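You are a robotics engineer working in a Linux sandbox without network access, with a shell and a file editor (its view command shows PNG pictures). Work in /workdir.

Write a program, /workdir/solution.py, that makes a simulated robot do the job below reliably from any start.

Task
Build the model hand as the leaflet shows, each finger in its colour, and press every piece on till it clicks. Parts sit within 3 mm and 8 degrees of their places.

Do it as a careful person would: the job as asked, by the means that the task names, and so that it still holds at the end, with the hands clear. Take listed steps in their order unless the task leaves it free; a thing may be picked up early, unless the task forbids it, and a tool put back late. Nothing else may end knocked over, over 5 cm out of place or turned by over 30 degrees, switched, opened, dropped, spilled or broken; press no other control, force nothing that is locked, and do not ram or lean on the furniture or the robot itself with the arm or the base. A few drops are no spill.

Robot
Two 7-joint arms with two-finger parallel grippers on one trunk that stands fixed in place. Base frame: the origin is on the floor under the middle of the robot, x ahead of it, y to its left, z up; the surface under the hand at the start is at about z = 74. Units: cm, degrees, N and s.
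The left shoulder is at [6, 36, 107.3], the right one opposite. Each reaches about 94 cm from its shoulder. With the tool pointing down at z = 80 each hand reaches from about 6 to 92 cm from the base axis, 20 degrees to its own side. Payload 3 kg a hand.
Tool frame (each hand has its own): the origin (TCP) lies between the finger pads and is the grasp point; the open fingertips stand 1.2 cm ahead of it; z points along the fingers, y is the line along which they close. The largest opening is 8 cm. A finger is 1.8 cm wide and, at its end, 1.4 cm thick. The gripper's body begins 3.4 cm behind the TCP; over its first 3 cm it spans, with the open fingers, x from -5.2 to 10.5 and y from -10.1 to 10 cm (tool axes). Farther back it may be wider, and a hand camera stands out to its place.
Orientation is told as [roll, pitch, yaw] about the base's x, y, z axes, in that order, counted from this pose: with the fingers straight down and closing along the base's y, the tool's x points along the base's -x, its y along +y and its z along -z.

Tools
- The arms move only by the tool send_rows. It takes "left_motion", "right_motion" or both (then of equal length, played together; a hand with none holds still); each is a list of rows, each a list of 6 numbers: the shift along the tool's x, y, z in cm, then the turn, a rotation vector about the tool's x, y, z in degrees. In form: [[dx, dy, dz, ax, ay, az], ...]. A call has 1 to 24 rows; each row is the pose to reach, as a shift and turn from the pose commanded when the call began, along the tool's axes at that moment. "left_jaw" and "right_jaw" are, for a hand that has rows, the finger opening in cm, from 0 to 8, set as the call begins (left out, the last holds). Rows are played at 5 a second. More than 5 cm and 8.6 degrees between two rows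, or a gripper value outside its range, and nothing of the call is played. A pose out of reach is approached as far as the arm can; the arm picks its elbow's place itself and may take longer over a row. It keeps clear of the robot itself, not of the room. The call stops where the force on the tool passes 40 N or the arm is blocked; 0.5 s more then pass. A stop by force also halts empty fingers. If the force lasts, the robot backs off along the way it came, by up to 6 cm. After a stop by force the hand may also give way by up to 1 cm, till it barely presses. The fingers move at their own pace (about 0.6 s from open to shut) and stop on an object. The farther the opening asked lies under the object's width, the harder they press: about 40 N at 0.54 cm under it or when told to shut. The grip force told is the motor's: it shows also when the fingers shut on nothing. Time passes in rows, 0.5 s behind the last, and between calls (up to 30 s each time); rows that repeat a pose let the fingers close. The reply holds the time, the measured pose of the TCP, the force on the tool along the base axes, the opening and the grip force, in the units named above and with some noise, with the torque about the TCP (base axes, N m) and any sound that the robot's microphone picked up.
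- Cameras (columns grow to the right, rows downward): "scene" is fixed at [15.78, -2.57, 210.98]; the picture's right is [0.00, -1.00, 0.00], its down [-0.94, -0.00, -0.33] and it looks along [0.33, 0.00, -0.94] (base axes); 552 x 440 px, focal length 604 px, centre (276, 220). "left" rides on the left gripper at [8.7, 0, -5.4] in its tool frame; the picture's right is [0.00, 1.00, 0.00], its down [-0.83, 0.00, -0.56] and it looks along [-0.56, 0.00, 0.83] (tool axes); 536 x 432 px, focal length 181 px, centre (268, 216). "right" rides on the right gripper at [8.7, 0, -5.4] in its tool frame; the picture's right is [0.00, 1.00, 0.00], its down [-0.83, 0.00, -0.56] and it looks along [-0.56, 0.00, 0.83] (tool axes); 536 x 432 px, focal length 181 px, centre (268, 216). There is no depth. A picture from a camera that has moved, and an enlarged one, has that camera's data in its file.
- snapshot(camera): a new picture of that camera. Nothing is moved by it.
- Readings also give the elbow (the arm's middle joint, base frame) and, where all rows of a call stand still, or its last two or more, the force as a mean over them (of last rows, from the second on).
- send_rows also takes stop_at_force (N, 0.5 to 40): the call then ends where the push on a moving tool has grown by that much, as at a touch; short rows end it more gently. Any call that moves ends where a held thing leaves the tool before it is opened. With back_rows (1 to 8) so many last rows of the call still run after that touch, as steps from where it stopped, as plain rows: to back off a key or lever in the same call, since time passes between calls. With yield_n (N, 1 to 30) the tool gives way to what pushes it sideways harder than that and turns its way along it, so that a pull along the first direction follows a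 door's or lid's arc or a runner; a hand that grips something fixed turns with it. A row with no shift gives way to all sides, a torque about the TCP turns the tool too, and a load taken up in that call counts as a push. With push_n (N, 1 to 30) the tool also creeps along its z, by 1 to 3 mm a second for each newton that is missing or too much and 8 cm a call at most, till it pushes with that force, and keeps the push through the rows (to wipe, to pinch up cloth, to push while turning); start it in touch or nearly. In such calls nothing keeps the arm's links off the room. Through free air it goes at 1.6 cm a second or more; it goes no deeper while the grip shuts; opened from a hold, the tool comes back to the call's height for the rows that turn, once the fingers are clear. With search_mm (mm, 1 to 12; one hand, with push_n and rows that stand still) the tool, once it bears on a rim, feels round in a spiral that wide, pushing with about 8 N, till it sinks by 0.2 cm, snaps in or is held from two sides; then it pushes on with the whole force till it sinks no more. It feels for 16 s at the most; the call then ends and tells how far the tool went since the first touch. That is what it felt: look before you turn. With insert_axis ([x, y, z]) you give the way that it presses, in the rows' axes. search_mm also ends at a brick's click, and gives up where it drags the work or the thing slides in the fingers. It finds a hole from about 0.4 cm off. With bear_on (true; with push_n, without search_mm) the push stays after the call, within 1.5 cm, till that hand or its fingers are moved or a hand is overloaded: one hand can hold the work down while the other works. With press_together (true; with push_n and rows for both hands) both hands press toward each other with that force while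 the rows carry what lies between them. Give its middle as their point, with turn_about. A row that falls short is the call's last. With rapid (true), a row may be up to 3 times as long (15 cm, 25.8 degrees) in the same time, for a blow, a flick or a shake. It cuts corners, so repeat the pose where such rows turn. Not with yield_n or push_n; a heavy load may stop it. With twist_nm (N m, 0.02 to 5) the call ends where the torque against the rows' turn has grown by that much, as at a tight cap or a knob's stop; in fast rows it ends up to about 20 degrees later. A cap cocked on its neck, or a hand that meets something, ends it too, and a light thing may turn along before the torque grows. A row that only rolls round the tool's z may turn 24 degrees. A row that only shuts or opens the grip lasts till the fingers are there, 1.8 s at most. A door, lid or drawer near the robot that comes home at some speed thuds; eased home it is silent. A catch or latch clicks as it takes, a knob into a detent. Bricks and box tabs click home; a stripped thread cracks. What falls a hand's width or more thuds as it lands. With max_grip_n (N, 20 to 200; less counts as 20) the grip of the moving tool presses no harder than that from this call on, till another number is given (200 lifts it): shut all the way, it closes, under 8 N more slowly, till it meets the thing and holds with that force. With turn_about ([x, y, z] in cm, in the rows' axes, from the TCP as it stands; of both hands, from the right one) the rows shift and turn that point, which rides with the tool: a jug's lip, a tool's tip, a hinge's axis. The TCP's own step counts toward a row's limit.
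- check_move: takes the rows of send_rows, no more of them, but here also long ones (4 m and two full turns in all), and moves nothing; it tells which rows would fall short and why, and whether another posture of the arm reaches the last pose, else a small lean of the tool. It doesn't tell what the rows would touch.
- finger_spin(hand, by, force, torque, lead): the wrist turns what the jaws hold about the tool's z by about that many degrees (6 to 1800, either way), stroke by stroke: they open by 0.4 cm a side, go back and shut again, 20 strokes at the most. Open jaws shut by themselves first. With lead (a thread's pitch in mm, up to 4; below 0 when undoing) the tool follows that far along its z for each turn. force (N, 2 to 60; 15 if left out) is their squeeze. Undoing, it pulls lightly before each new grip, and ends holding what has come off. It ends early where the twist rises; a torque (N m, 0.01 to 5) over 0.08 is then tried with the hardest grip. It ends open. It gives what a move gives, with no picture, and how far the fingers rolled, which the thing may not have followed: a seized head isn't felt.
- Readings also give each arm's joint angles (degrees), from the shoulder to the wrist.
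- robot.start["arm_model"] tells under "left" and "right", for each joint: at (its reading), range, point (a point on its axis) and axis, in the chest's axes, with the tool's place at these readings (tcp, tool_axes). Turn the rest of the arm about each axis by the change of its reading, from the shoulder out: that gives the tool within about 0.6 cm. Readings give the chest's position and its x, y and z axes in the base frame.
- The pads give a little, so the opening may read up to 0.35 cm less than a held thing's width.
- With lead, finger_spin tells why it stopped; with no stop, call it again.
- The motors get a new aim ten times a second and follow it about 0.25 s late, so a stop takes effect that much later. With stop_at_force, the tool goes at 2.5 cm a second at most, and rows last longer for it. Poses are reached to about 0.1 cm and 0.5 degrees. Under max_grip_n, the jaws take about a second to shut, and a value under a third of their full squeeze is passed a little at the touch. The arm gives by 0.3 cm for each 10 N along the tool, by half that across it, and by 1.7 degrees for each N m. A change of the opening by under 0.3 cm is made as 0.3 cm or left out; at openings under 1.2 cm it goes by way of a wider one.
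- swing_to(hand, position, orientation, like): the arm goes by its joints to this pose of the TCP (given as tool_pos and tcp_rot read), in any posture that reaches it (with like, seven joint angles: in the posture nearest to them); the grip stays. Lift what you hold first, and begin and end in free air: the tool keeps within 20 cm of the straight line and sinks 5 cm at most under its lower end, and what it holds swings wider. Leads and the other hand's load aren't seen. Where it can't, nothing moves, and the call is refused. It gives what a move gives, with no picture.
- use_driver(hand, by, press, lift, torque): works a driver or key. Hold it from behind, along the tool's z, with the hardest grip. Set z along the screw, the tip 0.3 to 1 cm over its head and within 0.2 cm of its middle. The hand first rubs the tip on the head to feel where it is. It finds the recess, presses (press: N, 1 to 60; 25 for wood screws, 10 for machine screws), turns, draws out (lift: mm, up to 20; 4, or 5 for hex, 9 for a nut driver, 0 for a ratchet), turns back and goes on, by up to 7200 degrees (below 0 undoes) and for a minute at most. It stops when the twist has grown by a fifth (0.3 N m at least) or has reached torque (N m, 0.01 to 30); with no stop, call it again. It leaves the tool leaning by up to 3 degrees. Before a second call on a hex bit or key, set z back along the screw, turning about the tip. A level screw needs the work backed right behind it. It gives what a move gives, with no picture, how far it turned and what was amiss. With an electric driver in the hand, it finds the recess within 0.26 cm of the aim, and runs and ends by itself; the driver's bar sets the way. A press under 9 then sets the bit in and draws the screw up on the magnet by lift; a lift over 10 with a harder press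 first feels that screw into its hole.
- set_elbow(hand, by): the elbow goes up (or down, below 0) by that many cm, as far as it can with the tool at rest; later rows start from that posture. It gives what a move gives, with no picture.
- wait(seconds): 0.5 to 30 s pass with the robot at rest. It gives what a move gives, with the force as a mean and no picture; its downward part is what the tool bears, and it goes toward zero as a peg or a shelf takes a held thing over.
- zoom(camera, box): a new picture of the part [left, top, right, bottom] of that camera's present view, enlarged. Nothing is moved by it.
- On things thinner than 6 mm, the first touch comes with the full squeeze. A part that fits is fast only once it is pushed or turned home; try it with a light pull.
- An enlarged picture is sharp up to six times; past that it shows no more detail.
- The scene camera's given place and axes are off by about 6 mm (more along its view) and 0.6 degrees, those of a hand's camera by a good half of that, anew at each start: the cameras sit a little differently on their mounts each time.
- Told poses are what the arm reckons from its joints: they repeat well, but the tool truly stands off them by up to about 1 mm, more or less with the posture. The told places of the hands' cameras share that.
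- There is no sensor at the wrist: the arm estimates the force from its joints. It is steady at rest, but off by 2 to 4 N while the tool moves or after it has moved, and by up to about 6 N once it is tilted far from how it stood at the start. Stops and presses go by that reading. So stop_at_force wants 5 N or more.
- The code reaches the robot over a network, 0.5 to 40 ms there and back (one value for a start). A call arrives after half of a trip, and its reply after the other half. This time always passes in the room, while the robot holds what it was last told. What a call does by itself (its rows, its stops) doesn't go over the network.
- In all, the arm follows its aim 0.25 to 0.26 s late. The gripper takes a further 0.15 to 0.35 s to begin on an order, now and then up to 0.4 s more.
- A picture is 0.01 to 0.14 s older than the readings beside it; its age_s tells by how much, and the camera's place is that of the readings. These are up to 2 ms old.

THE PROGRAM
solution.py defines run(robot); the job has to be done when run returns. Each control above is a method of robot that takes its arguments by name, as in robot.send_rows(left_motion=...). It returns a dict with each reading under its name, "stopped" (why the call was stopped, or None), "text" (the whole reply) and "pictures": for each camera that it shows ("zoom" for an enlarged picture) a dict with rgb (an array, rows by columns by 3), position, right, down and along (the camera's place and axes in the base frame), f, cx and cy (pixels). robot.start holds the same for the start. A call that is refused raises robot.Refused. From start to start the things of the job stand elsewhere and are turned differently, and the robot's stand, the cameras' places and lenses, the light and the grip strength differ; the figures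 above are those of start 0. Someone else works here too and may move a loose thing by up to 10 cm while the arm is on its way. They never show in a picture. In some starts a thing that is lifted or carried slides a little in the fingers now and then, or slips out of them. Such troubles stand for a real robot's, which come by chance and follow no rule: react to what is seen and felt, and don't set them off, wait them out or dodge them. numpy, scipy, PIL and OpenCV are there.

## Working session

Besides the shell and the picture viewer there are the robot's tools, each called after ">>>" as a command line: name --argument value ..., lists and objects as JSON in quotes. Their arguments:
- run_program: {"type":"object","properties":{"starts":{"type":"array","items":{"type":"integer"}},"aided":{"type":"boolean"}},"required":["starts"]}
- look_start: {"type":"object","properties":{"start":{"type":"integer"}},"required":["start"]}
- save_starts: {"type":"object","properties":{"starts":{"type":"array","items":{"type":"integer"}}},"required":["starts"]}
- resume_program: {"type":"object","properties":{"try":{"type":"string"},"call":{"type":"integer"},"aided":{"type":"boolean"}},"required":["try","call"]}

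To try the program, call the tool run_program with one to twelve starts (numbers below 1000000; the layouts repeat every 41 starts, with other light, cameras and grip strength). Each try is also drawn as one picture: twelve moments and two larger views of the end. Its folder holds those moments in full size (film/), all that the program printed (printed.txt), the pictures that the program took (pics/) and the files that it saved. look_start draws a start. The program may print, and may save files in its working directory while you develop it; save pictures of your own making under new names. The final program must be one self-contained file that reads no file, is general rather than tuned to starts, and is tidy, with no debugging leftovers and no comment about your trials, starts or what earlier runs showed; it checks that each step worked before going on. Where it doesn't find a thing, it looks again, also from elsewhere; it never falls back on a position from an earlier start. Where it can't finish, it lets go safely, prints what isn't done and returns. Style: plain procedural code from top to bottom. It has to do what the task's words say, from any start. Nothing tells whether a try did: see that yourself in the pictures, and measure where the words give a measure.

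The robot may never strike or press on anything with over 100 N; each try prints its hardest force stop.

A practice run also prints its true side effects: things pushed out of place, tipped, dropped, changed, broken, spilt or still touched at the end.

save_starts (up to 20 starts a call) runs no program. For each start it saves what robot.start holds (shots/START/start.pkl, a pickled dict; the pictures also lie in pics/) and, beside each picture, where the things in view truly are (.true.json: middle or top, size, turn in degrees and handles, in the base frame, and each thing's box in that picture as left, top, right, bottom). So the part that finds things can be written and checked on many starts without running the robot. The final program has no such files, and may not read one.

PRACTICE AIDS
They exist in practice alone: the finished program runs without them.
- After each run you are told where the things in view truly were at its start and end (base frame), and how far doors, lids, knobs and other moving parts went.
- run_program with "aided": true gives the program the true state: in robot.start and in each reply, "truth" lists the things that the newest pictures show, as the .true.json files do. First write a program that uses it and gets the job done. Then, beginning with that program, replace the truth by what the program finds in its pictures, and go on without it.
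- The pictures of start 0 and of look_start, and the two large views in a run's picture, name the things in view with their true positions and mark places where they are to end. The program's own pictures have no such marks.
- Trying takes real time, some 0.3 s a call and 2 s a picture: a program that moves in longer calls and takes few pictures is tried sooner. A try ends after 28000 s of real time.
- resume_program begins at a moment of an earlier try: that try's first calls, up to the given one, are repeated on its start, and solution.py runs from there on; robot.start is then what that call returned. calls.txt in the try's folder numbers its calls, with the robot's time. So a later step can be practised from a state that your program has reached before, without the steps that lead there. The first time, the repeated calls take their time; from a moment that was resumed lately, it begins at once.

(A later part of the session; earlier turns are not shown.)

```bash
cd /workdir; cat dev/p6_look.py
```

```text
# ---------------------------------------------------------------- looking

# For one survey after another, the camera's stations: x, distance from the middle, and slant toward the robot.
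STATIONS = [((57, 21, 9), (77, 22, 0)), ((58, 30, 20), (72, 29, 0)), ((56, 12, 15), (80, 16, 0))]


def enlarged(job, hand, column, row, half):
    """A picture of the part of this hand's view that lies half a width round a pixel."""
    rows, columns = job[hand]['first']['rgb'].shape[:2]
    half = np.clip(half, 45, columns / 2) * np.array([1, rows / columns])
    centre = np.clip((column, row), half, (columns, rows) - half)
    box = np.rint(np.r_[centre - half, centre + half]).astype(int).tolist()
    return job['robot'].zoom(camera=hand, box=box)['pictures']['zoom']


def look(job, hand, point, half, hiding=()):
    """A view of what lies within half (cm) of a point."""
    arm, lens = job[hand], job[hand]['first']
    x, y, z = apply(np.linalg.inv(arm['tool'] @ arm['camera']['mount']), point)
    picture = enlarged(job, hand, *(lens['f'] * np.array([x, y, half]) / z + (lens['cx'], lens['cy'], 0)))
    return make_view(picture, arm['gap'], arm['camera'], hiding)


def calibrate(arm, pictures):
    """Finds the camera's mount and the table's colour in it from plain pictures, the first mostly of the table."""
    nominal = {'mount': MOUNT, 'table': np.zeros(2, np.float32)}
    views = [make_view(picture, 8, nominal) for picture in pictures + [arm['first']]]
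    mounts = [np.linalg.inv(MOUNT) @ mount for mount in map(true_mount, views) if mount is not None] or [np.eye(4)]
    offset = np.median([np.r_[mount[:3, 3], turn_of(mount)] for mount in mounts], 0)
    log('mount', np.array([np.r_[mount[:3, 3], turn_of(mount)] for mount in mounts]).tolist())  # dbg
    arm['camera'] = {'mount': MOUNT @ shift(*offset[:3]) @ turn(*offset[3:]),
                     'table': np.median(views[0]['chroma'][140:250, 130:400].reshape(-1, 2), 0)}


def note_stand(job, stand):
    """Notes where the stand is, with all that is on it."""
    job['site'] = job['things']['stand'] = stand
    job['things'].update({name: places(stand)[name] for name in job['built']})


def tall_parts(job):
    """The stump and what is on it."""
    things = job['things']
    built = [part for name in job['built'] for part in placed(things[name], SHAPES[name])]
    return placed(things['stand'], STUMP) + built


def model_looks(job):
    """The parts of the model so far, in the stand's frame, by their colour."""
    shapes = {'wood': STAND_BASE, 'grey': list(STUMP[:1] if 'palm' in job['built'] else STUMP)}
    for name, T in places(np.eye(4)).items():
        if name in job['built']:
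            shapes.setdefault('grey' if name == 'palm' else name[0], []).extend(placed(T, SHAPES[name]))
    return shapes


def floor_map(job, without=None):
    """The heights on which a part can lie; very high where none can."""
    under = {name: T for name, T in job['things'].items() if name not in [*PIECES, *job['built'], without]}
    return np.where(open_table(job['edges'], under['leaflet']), height_map(under), TABLE + 30)


def survey(job):
    """Looks over the whole table with both cameras, each time from other stations, and notes where everything is."""
    stations = STATIONS[job['surveys'] % len(STATIONS)]
    job['surveys'] += 1
    wide, views = {}, []
    for hand, side in SIDE.items():
        arm, plain, tiles = job[hand], [], []
        rest(job, OTHER[hand])
        for x, y, slant in stations:
            travel(job, hand, camera_at((x, side * y, 112), 180, slant))
            jaws(job, hand, 8)
            plain.append(job['robot'].snapshot(camera=hand)['pictures'][hand])
            tiles += [enlarged(job, hand, arm['first']['cx'] + side * inward, arm['first']['cy'] - 24, 107)
                      for inward in (55, -41)]
        if 'camera' not in arm:
            calibrate(arm, plain)
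        wide[hand] = [make_view(picture, 8, arm['camera']) for picture in plain]
        views += wide[hand] + [make_view(picture, 8, arm['camera']) for picture in tiles]
    keep('survey', views)  # dbg
    if job['surveys'] == 1:
        job['edges'] = {'near': 40 - min(19, table_edge(wide['right'][0], (40, -22, TABLE), (-1, 0, 0))),
                        'left': 44 + table_edge(wide['left'][0], (52, 44, TABLE), (0, 1, 0)),
                        'right': -44 - table_edge(wide['right'][0], (52, -44, TABLE), (0, -1, 0))}
    find_all(job, views, [wide[hand][1] for hand in SIDE])
    log('surveyed', job['edges'], show(job))  # dbg
    surveyed(job)  # dbg


def find_all(job, views, far_views):
    """Notes the poses of the leaflet, the wooden things and the loose parts, as far as these views show them."""
    before, things = job['things'], {'leaflet': find_leaflet(far_views)}
    table = open_table(job['edges'], things['leaflet'])
    hide(views, placed(things['leaflet'], SHAPES['leaflet']))
    things.update(find_wooden(views, table))
    if 'stand' not in things:
        raise Trouble("the stand doesn't show")
    if not job['built']:
        things['stand'] = right_way_round(things['stand'], views)
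    elif things['stand'][:3, 0] @ before['stand'][:3, 0] < 0:
        things['stand'] = things['stand'] @ turn(z=180)
    job['things'] = things
    note_stand(job, things['stand'])
    if 'palm' not in things:
        palm = find_palm(views, table & ~footprint(placed(things['stand'], STUMP), 0.5), floor_map(job))
        if palm is not None:
            things['palm'] = palm
    hide(views, tall_parts(job))
    things.update(find_pieces(views, [name for name in PIECES if name not in things], floor_map(job)))
    job['things'] = {**before, **things}


def overlook(job, hand, point):
    """A tool pose over a point from which the camera shows it."""
    span = (point - job[hand]['shoulder']) * (1, 1, 0)
    return tool_pose(point - unit(span) * max(0, np.linalg.norm(span) - 76), heading(span) + 180, -34)


def viewpoint(job, hand, options, most):
    """The first of these tool poses in which the arm has room and no more than this strain,
    or else the one that comes nearest to that."""
    arm, best = job[hand], NEVER
    for pose in options:
        strain, joints = posture(arm, pose)
        if best[0] > 0 and joints is not None and strain - most < best[0]:
            room = rooms_along(job, hand, [joints] + track(arm, joints, [pose @ shift(y=y) for y in (-2, 2)])).min()
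            if room > -0.5:
                best = min(best, (max(0, strain - most) + 100 * max(0, 1 - room), pose), key=rating)
    if best[1] is None:
        raise Trouble('there is no place to look from')
    return best[1]


def close_views(job, hand, T, point, half):
    """Two enlarged views of a point, from different places over the tool pose T."""
    arm, views = job[hand], []
    rest(job, OTHER[hand])
    back = np.r_[unit((arm['shoulder'] - T[:3, 3])[:2]), 0]
    for height, aside in ((half + 3, 4), (half, -1)):
        options = [shift(*(pull * back)) @ raised(base, height + more) @ shift(y=aside * way)
                   for base in (T, overlook(job, hand, point))
                   for more in (0, 4, 10, 18) for pull in (0, 3) for way in (1, -1)]
        travel(job, hand, viewpoint(job, hand, options, min(posture(arm, T)[0], 100) + 40))
        jaws(job, hand, 8)
        views.append(look(job, hand, point, half))
    return views


def inspect(job, name, hand, T):
    """Measures a part and its neighbours from close by, over the tool pose T."""
    things = job['things']
    old = things[name]
    point = middle(name, old)
    views = close_views(job, hand, T, point, 6 if name in PIECES else 11)
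    keep('inspect', views, name, dict(things))  # dbg
    for other in ('long board', 'short board', 'rack'):
        if other in things and np.linalg.norm(apply(things[other], CLOUDS[other]) - point, axis=1).min() < 5:
            spread = [0.3, 0.3, 0.01, 0.01, 0.01, 1]
            things[other] = fit(things[other], looks(other), views, spread, (0.6, 0.4, 0.2, 0.2))[1]
    if name in PIECES:
        kin = [other for other in PIECES if other[0] == name[0] and other not in job['built']]
        hide(views, tall_parts(job))
        found = find_pieces(views, kin, floor_map(job), point)
        if name not in found and any(seen[2, 2] > 0.9 for seen in found.values()):
            # From above, a standing middle joint looks like a tip.
            found = find_pieces(views, [name], floor_map(job), point) or found
        quality = float(bool(found))
        if found and name not in found and min(found) in things:
            things[name] = things[min(found)]
        elif name not in found:
            del things[name]
        things.update(found)
    elif name == 'palm':
        upright = shift(*apply(old, (0, 0, 8))[:2], TABLE + 0.3) @ turn(z=heading(old[:3, 0]))
        ways = np.eye(4), turn(z=180), shift(-3.4) @ turn(z=180)
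        guesses = [T @ way for T in (old, upright) for way in ways] if old[2, 2] > 0.7 else [old]
        quality, seen = max((fit(T, looks(name), views, [1, 1, 0.5, 6, 6, 6], (1.0, 0.7, 0.5, 0.3, 0.2, 0.1, 0.1))
                             for T in guesses), key=rating)
        things[name] = grounded(name, seen, floor_map(job, name), views)
    else:
        quality, seen = fit(old, model_looks(job), views, ON_TABLE, (1.0, 0.7, 0.5, 0.3, 0.2, 0.1, 0.1))
        things[name] = right_way_round(seen, views)
    log('inspected', name, quality, name in things and np.array(apart(old, things[name])), show(job, name))  # dbg
    if quality < 0.35 and name == 'palm':
        del things[name]
    if quality < 0.35 or name not in things:
        raise Trouble('it is not where it was seen')


def finger_leans(job):
    """How far each finger's tip stands off its place, by the line from knuckle to tip in views from either side."""
    things, ways, offsets = job['things'], [], []
    point = apply(things['palm'], (0, 0, 12.6))
    for hand, side in SIDE.items():
        rest(job, OTHER[hand])
        options = [camera_at(point + apply(turn(z=side * bearing), (distance, 0, 3)), side * bearing + 180 + off, 62)
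                   for distance in (24, 20) for bearing in (55, 48, 62) for off in (0, -8, 8)]
        travel(job, hand, viewpoint(job, hand, options, 40))
        jaws(job, hand, 8)
        view = look(job, hand, point, 9)
        keep('model', [view], job['site'], hand)  # dbg
        across = unit(np.cross(point - view['eye'], (0, 0, 1)))
        seen = {}
        for name in itertools.product(FINGERS, ('knuckle', 'tip')):
            quality, T = fit(things[name], looks(name), [view], np.r_[2 * abs(across[:2]) + 0.01, 1, 0.01, 0.01, 0.01])
            log('lean', name, quality)  # dbg
            if quality < 0.25:
                raise Trouble(f"the {label(name)} doesn't show in its place")
            seen[name] = across @ (T - things[name])[:3, 3]
        ways.append(across[:2])
        offsets.append([4 / 3 * (seen[colour, 'tip'] - seen[colour, 'knuckle']) for colour in FINGERS])
    return dict(zip(FINGERS, np.linalg.solve(ways, offsets).T))


def measure_grip(job, hand, view, spread):
    """Corrects the pose of the held part in the fingers from a view of it."""
    arm = job[hand]
    shapes = looks(arm['load'])
    colour_scores(view, *shapes)
    local = dict(view, eye=apply(np.linalg.inv(arm['tool']), view['eye']), axes=view['axes'] @ arm['tool'][:3, :3])
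    found = [fit(arm['grip'], shapes, [local], spread)]
    if found[0][0] < 0.6:
        shapes = {'any': SHAPES['palm']} if arm['load'] == 'palm' else shapes
        found += [fit(shift(x, 0, z) @ turn(y=angle) @ arm['grip'], shapes, [local], 2 * np.array(spread),
                      (1.0, 0.8, 0.5, 0.3, 0.2, 0.1, 0.1))
                  for x, z in ((0, 0), (0.6, 0), (-0.6, 0), (0, 0.6), (0, -0.6)) for angle in (0, -20, 20)]
    quality, grip = max([found[0]] + [(quality - 0.1, grip) for quality, grip in found[1:]], key=rating)
    keep('grip', [local], arm['load'], arm['grip'], grip)  # dbg
    log('grip', arm['load'], quality, len(found), (grip - arm['grip'])[:3, 3], turn_of(grip @ np.linalg.inv(arm['grip'])), show({'things': {arm['load']: arm['tool'] @ grip}}))  # dbg
    if quality < 0.3:
        raise Trouble("it doesn't show in the fingers as it should")
    arm['grip'] = grip
```

```bash
cd /workdir; cat dev/p7_job.py
```

```text
# ---------------------------------------------------------------- handling parts

def pick(job, name, plan):
    """Grips a part as planned and lifts it a little."""
    hand, T = plan['hand'], plan['tool']
    arm = job[hand]
    rest(job, OTHER[hand])
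    jaws(job, hand, plan['opening'])
    above = 2.5 if name in PIECES else 4.5
    travel(job, hand, T, above)
    settle(job, hand, raised(T, above))
    short = feel(job, hand, T, 12)
    if short < 0.35:
        jaws(job, hand, 0)
    log('picked', name, short, arm['gap'], plan['width'])  # dbg
    if short >= 0.35 or not 1.2 < arm['gap'] < plan['width'] + 0.4:
        jaws(job, hand, plan['opening'])
        move(job, hand, raised(arm['tool'], 5))
        raise Trouble('the fingers met something on the way down' if short >= 0.35 else 'the fingers shut without it')
    grip = np.linalg.inv(T) @ job['things'].pop(name)
    if name in PIECES:
        centre, squared = middle(name, grip), grip[:3, 2] * ((1, 0, 1) if abs(grip[1, 2]) < 0.7 else (0, 1, 0))
        grip = shift(centre[0], 0, centre[2]) @ turning(grip[:3, 2], squared) @ shift(*-centre) @ grip
    elif name == 'palm' and abs(grip[1, 1]) > 0.7:
        grip = turning(grip[:3, 1], (0, np.sign(grip[1, 1]), 0)) @ grip
        grip[1, 3] = 0
    miss = (np.linalg.inv(arm['tool']) @ T)[:3, 3]
    arm['load'], arm['grip'] = name, shift(miss[0], 0, miss[2]) @ grip
    move(job, hand, raised(arm['tool'], 3))
    draw_in(job, hand)


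def drag_palm(job, hand):
    """Slides the lying palm to a better place, with the shut fingertips pressed on its face."""
    arm, path = job[hand], plan_drag(job, hand)
    log('drag', path and (path[0][:3, 3], path[-1][:3, 3], describe(path[0]), len(path)))  # dbg
    if path is None:
        raise Trouble('it is out of reach')
    jaws(job, hand, 0)
    travel(job, hand, path[0], 2)
    feel(job, hand, raised(path[0], -0.6), 7)
    start = arm['tool']
    slide = [shift(*(T - path[0])[:3, 3]) @ start for T in path[:23]]
    send(job, hand, slide + slide[-1:], push_n=10, insert_axis=(-start[2, :3]).tolist())
    job['things']['palm'] = shift(*(arm['tool'] - start)[:2, 3]) @ job['things']['palm']
    move(job, hand, raised(arm['tool'], 4))


def fetch(job, name):
    """Looks at a part from close by and picks it up; gives the hand that holds it."""
    looked = None
    for _ in range(8):
        point = middle(name, job['things'][name])
        cost, plan = plan_grip(job, name, SIDE)
        if cost > 500:
            cost, plan = plan_grip(job, name, SIDE, 1400)
        log('plan', name, cost, plan and (plan['hand'], describe(plan['tool']), plan['opening']))  # dbg
        job['trying'] = [plan] if plan else []
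        hand = plan['hand'] if plan else 'left' if point[1] > 0 else 'right'
        if not (looked and np.linalg.norm(looked[1] - point) < 3 and (looked[0] == hand or plan is None)):
            looked = hand, point
            inspect(job, name, hand, plan['tool'] if plan else overlook(job, hand, point))
        elif name == 'palm' and cost > 500 and job['things'][name][2, 2] < 0.7:
            drag_palm(job, hand)
            looked = None
        elif plan is None:
            raise Trouble('there is no way to grip it')
        else:
            pick(job, name, plan)
            job['trying'] = []
            return hand
    raise Trouble('it is not where it was seen')


def let_go(job, hand, pose):
    """Opens the fingers, leaving the load at this pose, and lifts them clear."""
    arm = job[hand]
    job['things'][arm['load']], arm['load'] = pose, None
    jaws(job, hand, arm['gap'] + 1.3)
    move(job, hand, raised(arm['tool'], 5))


def put_down(job, hand, T):
    """Sets the load on the table with the tool at the pose T, or higher if the load has slid down."""
    arm = job[hand]
    travel(job, hand, T, 2.5)
    settle(job, hand, raised(T, 2.5))
    for force in (8, 14):
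        feel(job, hand, raised(T, -0.05 if arm['load'] in PIECES else -0.5), force)
        short = arm['tool'][2, 3] - T[2, 3]
        if short < 0.4:
            break
    if short > 2:
        move(job, hand, raised(T, 5))
        raise Trouble('something is in the way where it should be put down')
    let_go(job, hand, raised(arm['tool'], -short) @ arm['grip'])


def set_aside(job, hand):
    """Lays what this hand holds on a free spot."""
    if job[hand]['load']:
        rest(job, OTHER[hand])
        T = plan_aside(job, hand)[1]
        log('aside', job[hand]['load'], T is not None and (T[:3, 3], describe(T)))  # dbg
        if T is None:
            raise Trouble('there is no free spot to lay it on')
        put_down(job, hand, T)


def hand_over(job, giver):
    """Passes the palm from the hand that holds its thumb to the other, which takes it by its faces.
    Gives the hand that has it then."""
    taker, arm = OTHER[giver], job[giver]
    plans = plan_handover(job, giver)
    log('handover', len(plans), plans and (plans[0][0][:3, 3], lean_and_yaw(plans[0][0]), lean_and_yaw(plans[0][1])))  # dbg
    if not plans:
        return giver
    give, take = plans[0]
    travel(job, giver, give)
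    settle(job, giver, give)
    jaws(job, taker, 6)
    travel(job, taker, take @ shift(z=-7))
    settle(job, taker, take @ shift(z=-7))
    if feel(job, taker, take, 12) < 0.6:
        jaws(job, taker, 0)
    log('taken', job[taker]['gap'])  # dbg
    if not 2.0 < job[taker]['gap'] < 2.8:
        jaws(job, taker, 6)
        move(job, taker, take @ shift(z=-8))
        raise Trouble("the other hand didn't get hold of it")
    job[taker].update(load='palm', grip=np.linalg.inv(take) @ give @ arm['grip'])
    arm['load'] = None
    jaws(job, giver, 3.6)
    move(job, giver, arm['tool'] @ shift(z=-8))
    rest(job, giver)
    return taker


def sight_peg(job, name, view, across, radius):
    """Corrects the stand's place along a level direction across this view, by the outline round the place of a part.
    Gives the view set level with the model, or None if the model doesn't show there."""
    seat = places(np.eye(4))[name][:3, 3]
    parts = [(np.linalg.norm(part - seat, axis=1).min(), part) for parts in model_looks(job).values() for part in parts]
    spread = np.r_[0.5 * abs(across[:2]) + 0.01, 0.3, 0.01, 0.01, 0.01]
    around, close = ({'any': [part for distance, part in parts if distance < limit]} for limit in (radius, 1.3))
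    quality, rough = max((fit(shift(*(off * across)) @ job['site'], around, [view], spread) for off in (0, -0.6, 0.6)),
                         key=rating)
    seen = fit(rough, close, [view], spread / 4, (0.15, 0.1, 0.1))[1]
    error = (seen - job['site'])[:3, 3]
    keep('stand', [view], job['site'], seen, around)  # dbg
    log('sight', quality, error, (seen - rough)[:3, 3], show(with_things(job, {'stand': seen}), 'stand'))  # dbg
    if quality < 0.22 or np.linalg.norm(error) > 1.2:
        return None
    note_stand(job, shift(*(across * (across @ error))) @ job['site'])
    return dict(view, eye=view['eye'] + (job['site'] - seen)[:3, 3])


def line_up(job, hand, T):
    """Holds the part over its place and measures it against the model: across the fingers with
    this hand's camera, along them with the other's. Gives the tool pose that seats it, or None."""
    arm, other = job[hand], OTHER[hand]
    name = arm['load']
    height, half = (2.2, 7) if name in PIECES else (4.0, 13)
    point = apply(places(job['site'])[name], (0, 0, 2.3))
    travel(job, hand, T, height + 3)
    held = placed(arm['tool'] @ arm['grip'], SHAPES[name])
    sight_peg(job, name, look(job, hand, point - (0, 0, 3), half, held), T[:3, 1], half)
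    station = plan_watch(job, other, name, T)[1]
    eye = apply(station, MOUNT[:3, 3])
    jaws(job, other, 8)
    travel(job, other, station)
    for _ in range(3):
        move(job, hand, raised(T, height))
        fingers = placed(arm['tool'], finger_shape(arm['gap'] - 0.2, 0.1))
        near_finger = min(fingers, key=lambda part: np.linalg.norm(part.mean(0) - eye))
        view = look(job, other, point, half, [near_finger])
        view = sight_peg(job, name, view, unit(np.cross(point - eye, (0, 0, 1))), 0.75 * half)
        if view is None:
            raise Trouble('the stand has moved')
        before = arm['grip']
        measure_grip(job, hand, view, [0.4, 0.02, 0.4, 0.3, 5, 0.3])
        T = plan_seat(job, hand, name, arm['grip'], T)[1]
        if T is None or (apart(before, arm['grip'])[0] < 0.6 and apart(before, arm['grip'])[1] < 6):
            break
        travel(job, hand, T, height + 3)
    return T


def push_home(job, hand, T):
    """Lowers the held part over its peg, a little to one side after another while it bears on the peg's top,
    and pushes. True if it clicks."""
    arm = job[hand]
    clear = 1.25 if arm['load'] in PIECES else 1.75
    for along, across in ((0, 0), (0, 1), (0, -1), (1, 0), (-1, 0), (0, 2), (0, -2),
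                          (1, 1.3), (-1, -1.3), (1, -1.3), (-1, 1.3)):
        seat = shift(*(0.17 * (along * np.cross(T[:3, 1], (0, 0, 1)) + across * T[:3, 1]))) @ T
        lifted = raised(arm['tool'], max(0, T[2, 3] + clear - arm['tool'][2, 3]))
        follow(job, hand, between(arm['tool'], lifted) + between(lifted, raised(seat, clear)) + [raised(seat, clear)])
        descent = [raised(seat, height) for height in np.arange(clear - 0.2, -0.7, -0.2)]
        heard = send(job, hand, descent, stop_at_force=12)['text']
        log('lowered', along, across, (arm['tool'] - T)[:3, 3])  # dbg
        height = arm['tool'][2, 3] - T[2, 3]
        if 'snap' in heard or height < 0.65:
            break
    for force in (22, 30) if 'snap' in heard or -0.35 < height < 0.65 else ():
        heard += send(job, hand, [arm['tool']] * 8, push_n=force, insert_axis=(-T[2, :3]).tolist())['text']
        if 'snap' in heard:
            break
    log('pressed', arm['load'], describe(T), (arm['tool'] - T)[:3, 3], 'snap' in heard)  # dbg
    return 'snap' in heard


def bring_over(job, hand, T):
    """Takes a tool that bears down on a piece level to over the pose T.
    Pressing bends the arm sideways, and the model's joints have play."""
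    for _ in range(2):
        miss = (T - job[hand]['tool'])[:2, 3]
        if np.linalg.norm(miss) > 0.06:
            send(job, hand, [shift(*miss) @ job[hand]['tool']] * 2)


def press_on(job, hand, most):
    """Presses the held part into its place till it clicks; False if with this grip that takes over the most effort."""
    arm = job[hand]
    name, T = arm['load'], None
    for _ in range(2):
        cost, T = plan_seat(job, hand, name, arm['grip'], T)
        log('seat', name, cost, T is not None and describe(T))  # dbg
        T = line_up(job, hand, T) if cost < most else None
        if T is None:
            return False
        if push_home(job, hand, T):
            job['built'].append(name)
            if name in PIECES:
                bring_over(job, hand, T)
            let_go(job, hand, places(job['site'])[name])
            return True
        move(job, hand, raised(arm['tool'], 3))
    raise Trouble("it doesn't click home")


# ---------------------------------------------------------------- the job

def clear_site(job):
    """Lays aside the pieces that the finished model would cover or keep the hands from."""
    for name in PIECES:
        if name in job['things']:
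            future = with_things(job, {'model': job['site']})
            covered = clearance(apply(job['things'][name], CLOUDS[name]), job['site'], solids(STAND_BASE)) < 1
            in_the_way = covered or plan_grip(future, name, SIDE)[0] > 400
            if in_the_way and plan_grip(job, name, SIDE)[0] < (np.inf if covered else 400):
                set_aside(job, fetch(job, name))


def place_stand(job):
    """Turns the stand's thick peg toward the robot, on a site that both hands reach from all sides."""
    plan = plan_grip(job, 'stand', SIDE)[1]
    if plan is None:
        raise Trouble('there is no way to grip it')
    site = plan_site(job, plan['hand'], np.linalg.inv(plan['tool']) @ job['things']['stand'])[1]
    log('site', site is not None and site[:2, 3])  # dbg
    if site is None:
        raise Trouble('there is no free site for it')
    job['site'] = site
    clear_site(job)
    hand = fetch(job, 'stand')
    put_down(job, hand, site @ np.linalg.inv(job[hand]['grip']))
    note_stand(job, job['things']['stand'])
    clear_site(job)


def add_part(job, name):
    """Fetches a part and presses it on; if the first grip won't do for that, it is laid down and taken anew."""
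    for most in (140, 250, 600, 600):
        hand = fetch(job, name)
        if name == 'palm' and abs(job[hand]['grip'][1, 1]) < 0.7:
            hand = hand_over(job, hand)
        if press_on(job, hand, most):
            return
        set_aside(job, hand)
    raise Trouble('no grip on it will do')


def nudge(job, name, start, end):
    """Takes a finger by its tip, at the level offset start from its place, and brings it to the offset end."""
    grips = [np.linalg.inv(tool_pose((0, 0, 1.5), 0, pitch)) for pitch in (0, -25)]
    plans = [(*plan_seat(job, hand, name, grip), hand) for hand in SIDE for grip in grips]
    cost, T, hand = min(plans, key=rating)
    log('nudge', name, start, end, hand, cost, T is not None and describe(T))  # dbg
    if cost == np.inf:
        raise Trouble(f'there is no way to grip the {label(name)}')
    rest(job, OTHER[hand])
    jaws(job, hand, 3)
    travel(job, hand, shift(*start) @ T, 5)
    if feel(job, hand, shift(*start) @ T, 8) < 0.35:
        jaws(job, hand, 0)
        goal = shift(*(end - start)) @ job[hand]['tool']
        send(job, hand, [goal] * 3, push_n=10, insert_axis=(-T[2, :3]).tolist())
        bring_over(job, hand, goal)
    jaws(job, hand, 3)
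    move(job, hand, raised(T, 6))


def straighten(job):
    """Checks the finished model, and sets upright the fingers that lean in the play of their joints."""
    aims = {}
    for _ in range(4):
        leans = finger_leans(job)
        log('LEANS', list(leans.values()), 'true', true_leans(job))  # dbg
        leaning = [colour for colour in FINGERS if np.linalg.norm(leans[colour]) > 0.2]
        if not leaning:
            return
        for colour in leaning:
            start = aims.get(colour, leans[colour])
            aims[colour] = start - leans[colour]
            nudge(job, (colour, 'tip'), start, aims[colour])
    raise Trouble('a finger still leans')


def do_step(job, name):
    """One step of the leaflet. After any trouble the hands are emptied and the table is looked over again."""
    for attempt in range(7):
        try:
            if attempt or name in SHAPES and name not in job['things']:
                for hand in SIDE:
                    set_aside(job, hand)
                survey(job)
            if name == 'last check':
                straighten(job)
            elif name not in job['things']:
                raise Trouble("it doesn't show on the table")
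            elif name == 'stand':
                place_stand(job)
            elif name not in job['built']:
                add_part(job, name)
            return True
        except (Trouble, job['robot'].Refused) as trouble:
            print(f'{label(name)}: {trouble}')
            job['failed'] += job.pop('trying', [])
            log('TROUBLE', name, trouble)  # dbg
            stop_here(job)  # dbg
    return False


def run(robot):
    """Goes through the leaflet's steps, then empties the hands, takes them clear and tells what is left undone."""
    robot = recorder(robot)  # dbg
    job = {'robot': robot, 'things': {}, 'built': [], 'failed': [], 'surveys': 0, 'edges': {'left': 52}}
    for hand, side in SIDE.items():
        first = robot.start['pictures'][hand]
        job[hand] = {'side': side, 'shoulder': np.add(robot.start['chest position'], (6, 36 * side, 0)), 'first': first,
                     'bias': tool_of(first)[:3, 3] - robot.start[hand + '_tool_pos'], 'load': None, 'grip': None}
        job[hand]['resting'] = limbs_at(job[hand], posture(job[hand], rest_pose(hand))[1])
    note(job, robot.start)
    job = resumed(job)  # dbg
    steps = ['stand', 'palm', *PIECES, 'last check']
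    steps = steps_left(job, steps)  # dbg
    while steps and do_step(job, steps[0]):
        steps.pop(0)
        checkpoint(job, steps)  # dbg
    for action, hand in itertools.product((set_aside, rest), SIDE):
        try:
            action(job, hand)
        except (Trouble, robot.Refused) as trouble:
            print(f'{hand} hand: {trouble}')
    print('Not done: ' + ', '.join(map(label, steps)) if steps else 'The model hand is built.')
```

```bash
cd /workdir; cat dev/debug.py; cat tmp/fake.py; cat tmp/all.sh tmp/sum.sh tmp/lg.sh
```

```text
import os, pickle, time, traceback
np.set_printoptions(precision=2, suppress=True, linewidth=250)
DBG = {'calls': 0, 'time': 0.0, 'kept': 0, 'truth': {}, 'troubles': 0, 't0': time.time()}
exec(OPTIONS)

def fmt(a):
    if isinstance(a, (float, np.floating)): return '%.2f' % a
    if isinstance(a, (list, tuple)): return '(' + ' '.join(map(fmt, a)) + ')'
    if isinstance(a, dict): return '{' + ' '.join(f'{k}:{fmt(v)}' for k, v in a.items()) + '}'
    return str(a).replace('\n', ' ')

def log(*a):
    with open('log.txt', 'a') as f: f.write('%d t%.0f r%.0f ' % (DBG['calls'], DBG['time'], time.time() - DBG['t0']) + ' '.join(map(fmt, a)) + '\n')

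def extra(r): return [l for l in r['text'].split('\n') if not l.startswith(('left', 'right', 'time', 'chest'))]

def describe(T):
    yaw = heading(T[:3, 1]) - 90; f = apply(turn(z=yaw), (1, 0, 0))
    return int(round(wrap(yaw))), int(round(np.degrees(np.arctan2(T[:3, 2] @ f, -T[2, 2]))))

def tname(n):
    w = n.split(); return {'wrist': 'stand', 'printed': 'palm'}.get(w[0]) or (w[0], 'knuckle' if w[1] == 'knuckle' else 'tip' if w[2] == 'tip' else 'middle')

def show(job, only=None):
    out = []
    for n, T in job['things'].items():
        if only and n != only: continue
        c = apply(T, (0, 0, (PIECES[n][1] + (PEG if PIECES[n][2] else 0)) / 2) if n in PIECES else (-1.7, 0, 4.75) if n == 'palm' else (0, 0, 3.8))
        t = DBG['truth'].get(n)
        out.append((n if isinstance(n, str) else n[0][0] + n[1][0], c, round(heading(T[:3, 2]) + 90 if n in PIECES else heading(T[:3, 0])), round(np.degrees(np.arccos(min(1, T[2, 2]))))) + (('err', c - t['centre'], t['yaw'], t['tilt']) if t else ()))
    return out

def keep(kind, views, *rest):
    DBG['kept'] += 1
    small = [{k: v[k] for k in ('tool', 'eye', 'axes', 'f', 'centre')} | {'rgb': cv2.imencode('.png', v['rgb'])[1], 'open': cv2.imencode('.png', v['open'].astype(np.uint8))[1],
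             'table': (np.log(cv2.GaussianBlur(v['rgb'].astype(np.float32), (0, 0), 0.8)[9, 9] + 6) @ np.array([[1, 0], [-1, -1], [0, 1]]) - v['chroma'][9, 9]).astype(np.float32)} for v in views]
    pickle.dump((small, rest, dict(DBG['truth'])), open('k%03d_%s.pkl' % (DBG['calls'], kind), 'wb'))

class recorder:
    def __init__(self, robot):
        self.robot, self.start, self.Refused = robot, robot.start, robot.Refused
        if RESUME:
            import base64, zlib
            old = pickle.loads(zlib.decompress(base64.b64decode(RESUME)))[0]
            self.start = dict(robot.start, pictures={h: old[h]['first'] for h in SIDE})
    def __getattr__(self, name):
        def go(**kw):
            try: r = getattr(self.robot, name)(**kw)
            except self.Refused as e: DBG['calls'] += 1; log('REFUSED', name, e); raise
            DBG['calls'] += 1; DBG['time'] = r.get('time', DBG['time'])
            for t in r.get('truth', []):
                try: DBG['truth'][tname(t['name'])] = t
                except Exception: pass
            return r
        return go

def checkpoint(job, steps):
    log('STEP', len(steps)); DBG['left'] = list(steps)
    pickle.dump(({k: v for k, v in job.items() if k != 'robot'}, list(steps), DBG['calls']), open('c%02d.pkl' % (17 - len(steps)), 'wb'))
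    if 17 - len(steps) >= LAST: steps.clear()

def resumed(job):
    if not RESUME: return job
    import base64, zlib
    old, DBG['steps'], DBG['calls'] = pickle.loads(zlib.decompress(base64.b64decode(RESUME)))
    DBG['steps'] = [n for n in DBG['steps'] if n != 'last check'] + ['last check']
    old['robot'] = job['robot']; note(old, job['robot'].start); return old

def steps_left(job, steps):
    DBG['left'] = list(DBG.get('steps', steps)); return DBG.get('steps', steps)

def stop_here(job):
    DBG['troubles'] += 1; log(' < '.join(f'{f.name}:{f.lineno}' for f in traceback.extract_tb(__import__('sys').exc_info()[2])[::-1]))
    pickle.dump(({k: v for k, v in job.items() if k != 'robot'}, list(DBG.get('left', ['stand', 'palm', *PIECES])), DBG['calls']), open('t%03d.pkl' % DBG['calls'], 'wb'))
    if DBG['troubles'] >= PATIENCE: raise SystemExit('stopped at trouble')

def surveyed(job):
    if job['surveys'] == 1:
        pickle.dump(({k: v for k, v in job.items() if k != 'robot'}, ['stand', 'palm', *PIECES], DBG['calls'], dict(DBG['truth'])), open('first.pkl', 'wb'))
        if LAST == 0: raise SystemExit('surveyed')

def true_leans(job):
    tr = DBG['truth']
    if 'stand' not in tr: return None
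    P = places(shift(*tr['stand']['centre'][:2], TABLE) @ turn(z=tr['stand']['yaw']))
    return [np.array(tr[n]['centre']) - apply(P[n], (0, 0, PIECES[n][1] / 2)) for n in [(c, 'tip') for c in FINGERS] if n in tr], tr['stand']['centre'], tr['stand']['yaw']
"""Kinematic stand-in: python tmp/fake.py L... ; perception is replaced by the true poses."""
exec(open('/workdir/dev/lib.py').read())
import traceback,copy
VERB=int(os.environ.get('V',0)); SEED=int(os.environ.get('SEED',0)); STOP=int(os.environ.get('STOP',17))
def fmt(a):
    if isinstance(a,(float,np.floating)): return '%.2f'%a
    if isinstance(a,(list,tuple)): return '('+' '.join(map(fmt,a))+')'
    return str(a).replace('\n',' ')
OUT=[]
def log(*a):
    if VERB>1 or VERB and a[0] not in('send','swung','route','lowered','pressed','picked') or VERB and a[0]=='route' and a[5]==0: print('   ',' '.join(map(fmt,a))[:300],flush=True)
    if a[0]=='plan': W.last=a
    if a[0]=='nudge':
        W.last=('',None,0)
        if a[5]>100: W.ev.append('NUDGE%.0f'%a[5])
    if a[0]=='swing': W.ev.append('sw'+('L' if W.held[a[1]] else '')+('' if a[2]>1.4 else '%.1f'%a[2]))
    if a[0] in('aside','drag','handover'): W.ev.append(a[0]+('(%s)'%short(a[1]) if a[0]=='aside' else ''))
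    if a[0]=='picked' and W.last[2]>330: W.ev.append('cost%.0f'%W.last[2])
    if a[0]=='seat' and 100<a[2]<1e9: W.ev.append('SEAT%.0f'%a[2])
    if a[0]=='site': W.ev.append('site%s'%a[1])
    if a[0]=='TROUBLE': W.ev.append('TROUBLE[%s]'%a[2])
def keep(*a): pass
def show(*a): return ''
def extra(r): return ''
def surveyed(job): pass
def recorder(r): return r
def resumed(job): W.job=job; return job
def steps_left(job,steps): return steps[:STOP]
def checkpoint(job,steps):
    done=(['stand','palm',*PIECES,'last check'])[min(STOP,17)-len(steps)-1]
    if W.ev: OUT.append(short(done)+':'+','.join(W.ev))
    W.ev=[]
def stop_here(job):
    if VERB: print(' < '.join(f'{f.name}:{f.lineno}' for f in traceback.extract_tb(sys.exc_info()[2])[::-1]))
    W.troubles+=1
    if W.troubles==1: pickle.dump({k:v for k,v in job.items() if k!='robot'},open(f'/workdir/tmp/trouble{W.L}.pkl','wb'))
    if W.troubles>3: raise SystemExit
class World:
    class Refused(Exception): pass
    def __init__(s,L):
        sc=pickle.load(open(f'/workdir/scenes/{L}.pkl','rb')); s.L=L; s.edges=sc['edges']; s.things=dict(sc['things']); s.ev=[]; s.troubles=0; s.rows=0; s.worst={}
        rng=np.random.default_rng(SEED*100+L)
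        for n,t in sc['truth'].items():
            if n in PIECES:
                T=true_piece(t); s.things[n]=raised(T,max(0,TABLE-lowest(T,SHAPES[n])))
            if n=='palm' and abs(wrap(heading(s.things[n][:3,0])-t['yaw']))>90: s.things[n]=s.things[n]@shift(-1.7)@turn(z=180)@shift(1.7)
        if SEED:
            for n in s.things:
                if n in PIECES or n=='palm':
                    c=middle(n,s.things[n]); s.things[n]=shift(*c)@shift(*rng.normal(0,0.12,2))@turn(z=rng.normal(0,1.5))@shift(*-c)@s.things[n]
        st=sc['start']; s.arm={h:{'side':SIDE[h],'shoulder':np.add(st['chest position'],(6,36*SIDE[h],0))} for h in SIDE}
        s.q={h:np.array(st[h+'_joint angles']) for h in SIDE}; s.gap={h:8.0 for h in SIDE}; s.held={h:None for h in SIDE}
        s.start=dict(s.reply(),**{'chest position':st['chest position']})
        s.start['pictures']={}
        for h in SIDE:
            C=s.tool(h)@MOUNT; s.start['pictures'][h]={'position':C[:3,3],'right':C[:3,0],'down':C[:3,1],'along':C[:3,2]}
    def tool(s,h): return forward(s.arm[h],s.q[h])[0]
    def reply(s,text='',stopped=None):
        r={'text':text,'stopped':stopped}
        for h in SIDE:
            T=s.tool(h); r.update({h+'_tool_pos':T[:3,3],h+'_tcp_rot':Rotation.from_matrix((T@DOWN)[:3,:3]).as_euler('xyz',degrees=True),h+'_joint angles':s.q[h],h+'_finger_gap':s.gap[h]})
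        return r
    def poses(s,h,rows): T=s.tool(h); return [T@shift(*r[:3])@turn(*r[3:]) for r in rows]
    def check_move(s,**kw): return {'text':'every row is in reach'}
    def hit(s,h,qs,tag,touch=False):
        o=OTHER[h]; held=s.held[h]; gone=[x[0] for x in s.held.values() if x]
        names=[n for n in s.things if n not in gone]
        clouds=[apply(s.things[n],CLOUDS[n]) for n in names]; cloud=np.vstack(clouds)
        fing=solids(finger_shape(s.gap[h])); load=held and solids(placed(held[1],SHAPES[held[0]]))
        oc=gripper_cloud(s.tool(o)); ol=limbs_at(s.arm[o],s.q[o])
        for q in qs:
            T=forward(s.arm[h],q)[0]; limbs=limbs_at(s.arm[h],q)
            vals={'body':clearance(cloud,T,BODY,1),'limb':min(cdist(cloud[::3],limbs).min(),limbs[:,2].min()-TABLE,s.edges['left']-limbs[:,1].max()-1)-6,'table':lowest(T,GRIPPER_BODY+finger_shape(s.gap[h]))-TABLE+0.5*touch,
                  'arms':min(cdist(limbs,ol).min()-13,cdist(limbs,oc).min()-6.5,clearance(oc,T,BODY+fing,1))}
            if not touch and s.gap[h]>0:
                vals['finger']=clearance(cloud[cloud[:,2]>lowest(T,finger_shape(0))-0.02],T,fing,1)+0.15
                if held: vals['load']=clearance(cloud,T,load,1)+0.3
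            for k,v in vals.items():
                if v<0 and not any(e.startswith('HIT '+k) for e in s.ev):
                    near=names[int(np.argmin([clearance(c,T,BODY if k=='body' else fing if k=='finger' else load,5) for c in clouds]))] if k in('body','finger','load') else ''
                    s.ev.append('HIT %s %.1f %s %s'%(k,v,near and short(near),tag)); log(s.ev[-1],h,T[:3,3],describe(T),q.round(),s.q[o].round(),s.tool(o)[:3,3],describe(s.tool(o)),cdist(limbs,ol).min(),np.unravel_index(cdist(limbs,ol).argmin(),(18,18)),cdist(limbs,oc).min(),clearance(oc,T,BODY+fing,1))
    def send_rows(s,stop_at_force=None,push_n=None,insert_axis=None,**kw):
        h='left' if 'left_motion' in kw else 'right'; rows=np.array([[0]*6]+kw[h+'_motion']); assert len(rows)<=25
        poses=s.poses(h,rows[1:]); text=''; T0=s.tool(h)
        for a,b in zip([T0]+poses,poses):
            d,an=apart(a,b)
            if d>5 or an>8.6: raise s.Refused('row too long %.1f %.1f'%(d,an))
        if h+'_jaw' in kw:
            g=kw[h+'_jaw']
            if g==0:
                s.gap[h]=0
                for n,P in s.things.items():
                    loc=apply(np.linalg.inv(T0)@P,CLOUDS[n]); m=(abs(loc[:,0])<0.9)&(abs(loc[:,1])<3.5)&(abs(loc[:,2]-0.2)<1)
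                    if m.sum()>3 and (n in PIECES or n in('palm','stand')) and n==W.last[1]:
                        G=np.linalg.inv(T0)@P; s.gap[h]=np.ptp(loc[m,1])-0.1
                        if n in PIECES and abs(G[1,2])<0.7:
                            c=middle(n,G); G=shift(c[0],0,c[2])@turning(G[:3,2],G[:3,2]*(1,0,1))@shift(*-c)@G; s.gap[h]=1.85*PIECES[n][0]
                        elif n in PIECES:
                            c=middle(n,G); G=shift(c[0],0,c[2])@turning(G[:3,2],G[:3,2]*(0,1,0))@shift(*-c)@G
                        elif n=='palm' and abs(G[1,1])>0.7:
                            G=turning(G[:3,1],(0,np.sign(G[1,1]),0))@G; G[1,3]=0; s.gap[h]=2.38
                        s.held[h]=(n,G); break
            else:
                if s.held[h] and s.held[h][0] in PIECES:
                    n=s.held[h][0]; P=s.things[n]
                    if 0.1<abs(P[2,2]) and P[2,2]<0.9:
                        c=middle(n,P); s.things[n]=shift(*c[:2],TABLE+PIECES[n][0])@turning(P[:3,2],P[:3,2]*(1,1,0))@shift(*-c)@P
                s.gap[h]=g; s.held[h]=None
        held=s.held[h]
        if stop_at_force and held:
            n,G=held; seat=places(s.things['stand'])[n]
            if n!='stand' and np.linalg.norm((poses[-1]@G-seat)[:2,3])<0.2 and stop_at_force==12: poses=[raised(poses[-1],(seat-poses[-1]@G)[2,3])]; text='snap'
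            else: poses[-1]=raised(poses[-1],max(0,TABLE-lowest(poses[-1]@G,SHAPES[n])))
        elif stop_at_force==7: poses[-1]=raised(poses[-1],0.6)
        qs=track(s.arm[h],s.q[h],poses); s.rows+=len(poses)+3
        fr=[f.name for f in traceback.extract_stack()[-7:-2]]
        if len(poses)>1 or apart(T0,poses[0])[0]>0.01 or h+'_jaw' in kw and kw[h+'_jaw']: s.hit(h,qs,'/'.join(fr[-3:]),touch=bool(push_n or stop_at_force and (held or stop_at_force==7)))
        if qs: s.q[h]=qs[-1]
        if held: s.things[held[0]]=s.tool(h)@held[1]
        if push_n==10 and len(W.job['built'])==0: s.things['palm']=shift(*(s.tool(h)-T0)[:2,3])@s.things['palm']
        return s.reply(text)
    def swing_to(s,hand,position,orientation,like):
        s.hit(hand,np.linspace(s.q[hand],like,16),'swing'); s.q[hand]=np.array(like)
        if s.held[hand]: s.things[s.held[hand][0]]=s.tool(hand)@s.held[hand][1]
        return s.reply()
def survey(job):
    stations=STATIONS[job['surveys']%len(STATIONS)]; job['surveys']+=1
    for hand,side in SIDE.items():
        rest(job,OTHER[hand])
        for x,y,slant in stations: travel(job,hand,camera_at((x,side*y,112),180,slant)); jaws(job,hand,8)
    job['edges']=W.edges; job['things']=dict(W.things); note_stand(job,W.things['stand'])
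def look(job,hand,*a): return {'eye':apply(job[hand]['tool'],MOUNT[:3,3])}
def true_leans(job): return ''
_leans=finger_leans
def finger_leans(job):
    global fit
    old=fit; fit=lambda T,*a:(1,T)
    try: found=_leans(job)
    finally: fit=old
    job['checks']=job.get('checks',0)+1
    return {c:v+(0.15,0.15)*np.array(job['checks']==1) for c,v in found.items()}
def inspect(job,name,hand,T):
    close_views(job,hand,T,middle(name,job['things'][name]),6 if name in PIECES else 11); job['things'][name]=W.things[name]
def sight_peg(job,*a): note_stand(job,W.things['stand']); return 1
def measure_grip(job,hand,*a): job[hand]['grip']=W.held[hand][1]
_print=print
if __name__=='__main__':
  for L in map(int,sys.argv[1:]):
    W=World(L); OUT.clear(); t0=time.time()
    import io,contextlib
    try:
        with contextlib.redirect_stdout(sys.stdout if VERB else io.StringIO()): run(W)
    except SystemExit: OUT.append('GAVE UP')
    except Exception: OUT.append('CRASH '+traceback.format_exc()[-600:])
    print(L,'built',len(W.job['built']),'%.0fs'%(time.time()-t0),'|',' | '.join(OUT+W.ev),flush=True)
#!/bin/bash
# all.sh out L... : the stand-in on these layouts, two at a time
export OMP_NUM_THREADS=1 OPENBLAS_NUM_THREADS=1
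out=$1; shift; rm -rf /workdir/tmp/snap; mkdir -p /workdir/tmp/snap; cp /workdir/dev/p[0-9]_*.py /workdir/tmp/snap/
printf '%s\n' "$@" | SRC=/workdir/tmp/snap xargs -P 2 -n 1 python /workdir/tmp/fake.py > /workdir/tmp/$out 2>&1
sort -n -o /workdir/tmp/$out /workdir/tmp/$out
#!/bin/bash
# sum.sh run : what was out of the ordinary
f=/workdir/runs/$1/log.txt
bash /workdir/tmp/lg.sh $1 0 9999 ${2:-170} | awk '/TROUBLE|REFUSED|check_move|no swing| drag /{print;next} $4=="lowered"&&($5!=0||$6!=0){print;next} $4=="pressed"&&/False/{print;next} $4=="sight"&&$5<0.4{print;next} $4=="swing"&&$6<1{print;next} $4=="grip"{q=($5=="palm")?$6:$7; if(q<0.6)print; next} $4=="inspected"{q=($5=="palm"||$5=="stand")?$6:$7; if(q<0.6)print;next} $4=="picked"{if(c>330)print p; next} $4=="plan"{p=$0; c=($5=="palm"||$5=="stand")?$6:$7}'
tail -1 $f | cut -c1-40
#!/bin/bash
# lg.sh run [from call] [to call] [width] : the log without plain sends and good routes
awk -v a=${2:-0} -v b=${3:-99999} '$1>=a && $1<=b' /workdir/runs/$1/log.txt | grep -v -E ' send [a-z]+ [0-9]+ \{[^p]*\} .*\(\)$' | grep -v 'room 2 z [0-9]* [0-9]* ok' | grep -v -E ' share |stop_at_force.* \(\)$' | sed -E 's/ +/ /g; s/\[ /[/g; s/ ?stopped in row ([0-9]+) \([a-z]+ hand\): the force on the tool changed.*/ touch\1/; s/; the commanded pose.*//' | cut -c1-${4:-250}
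```

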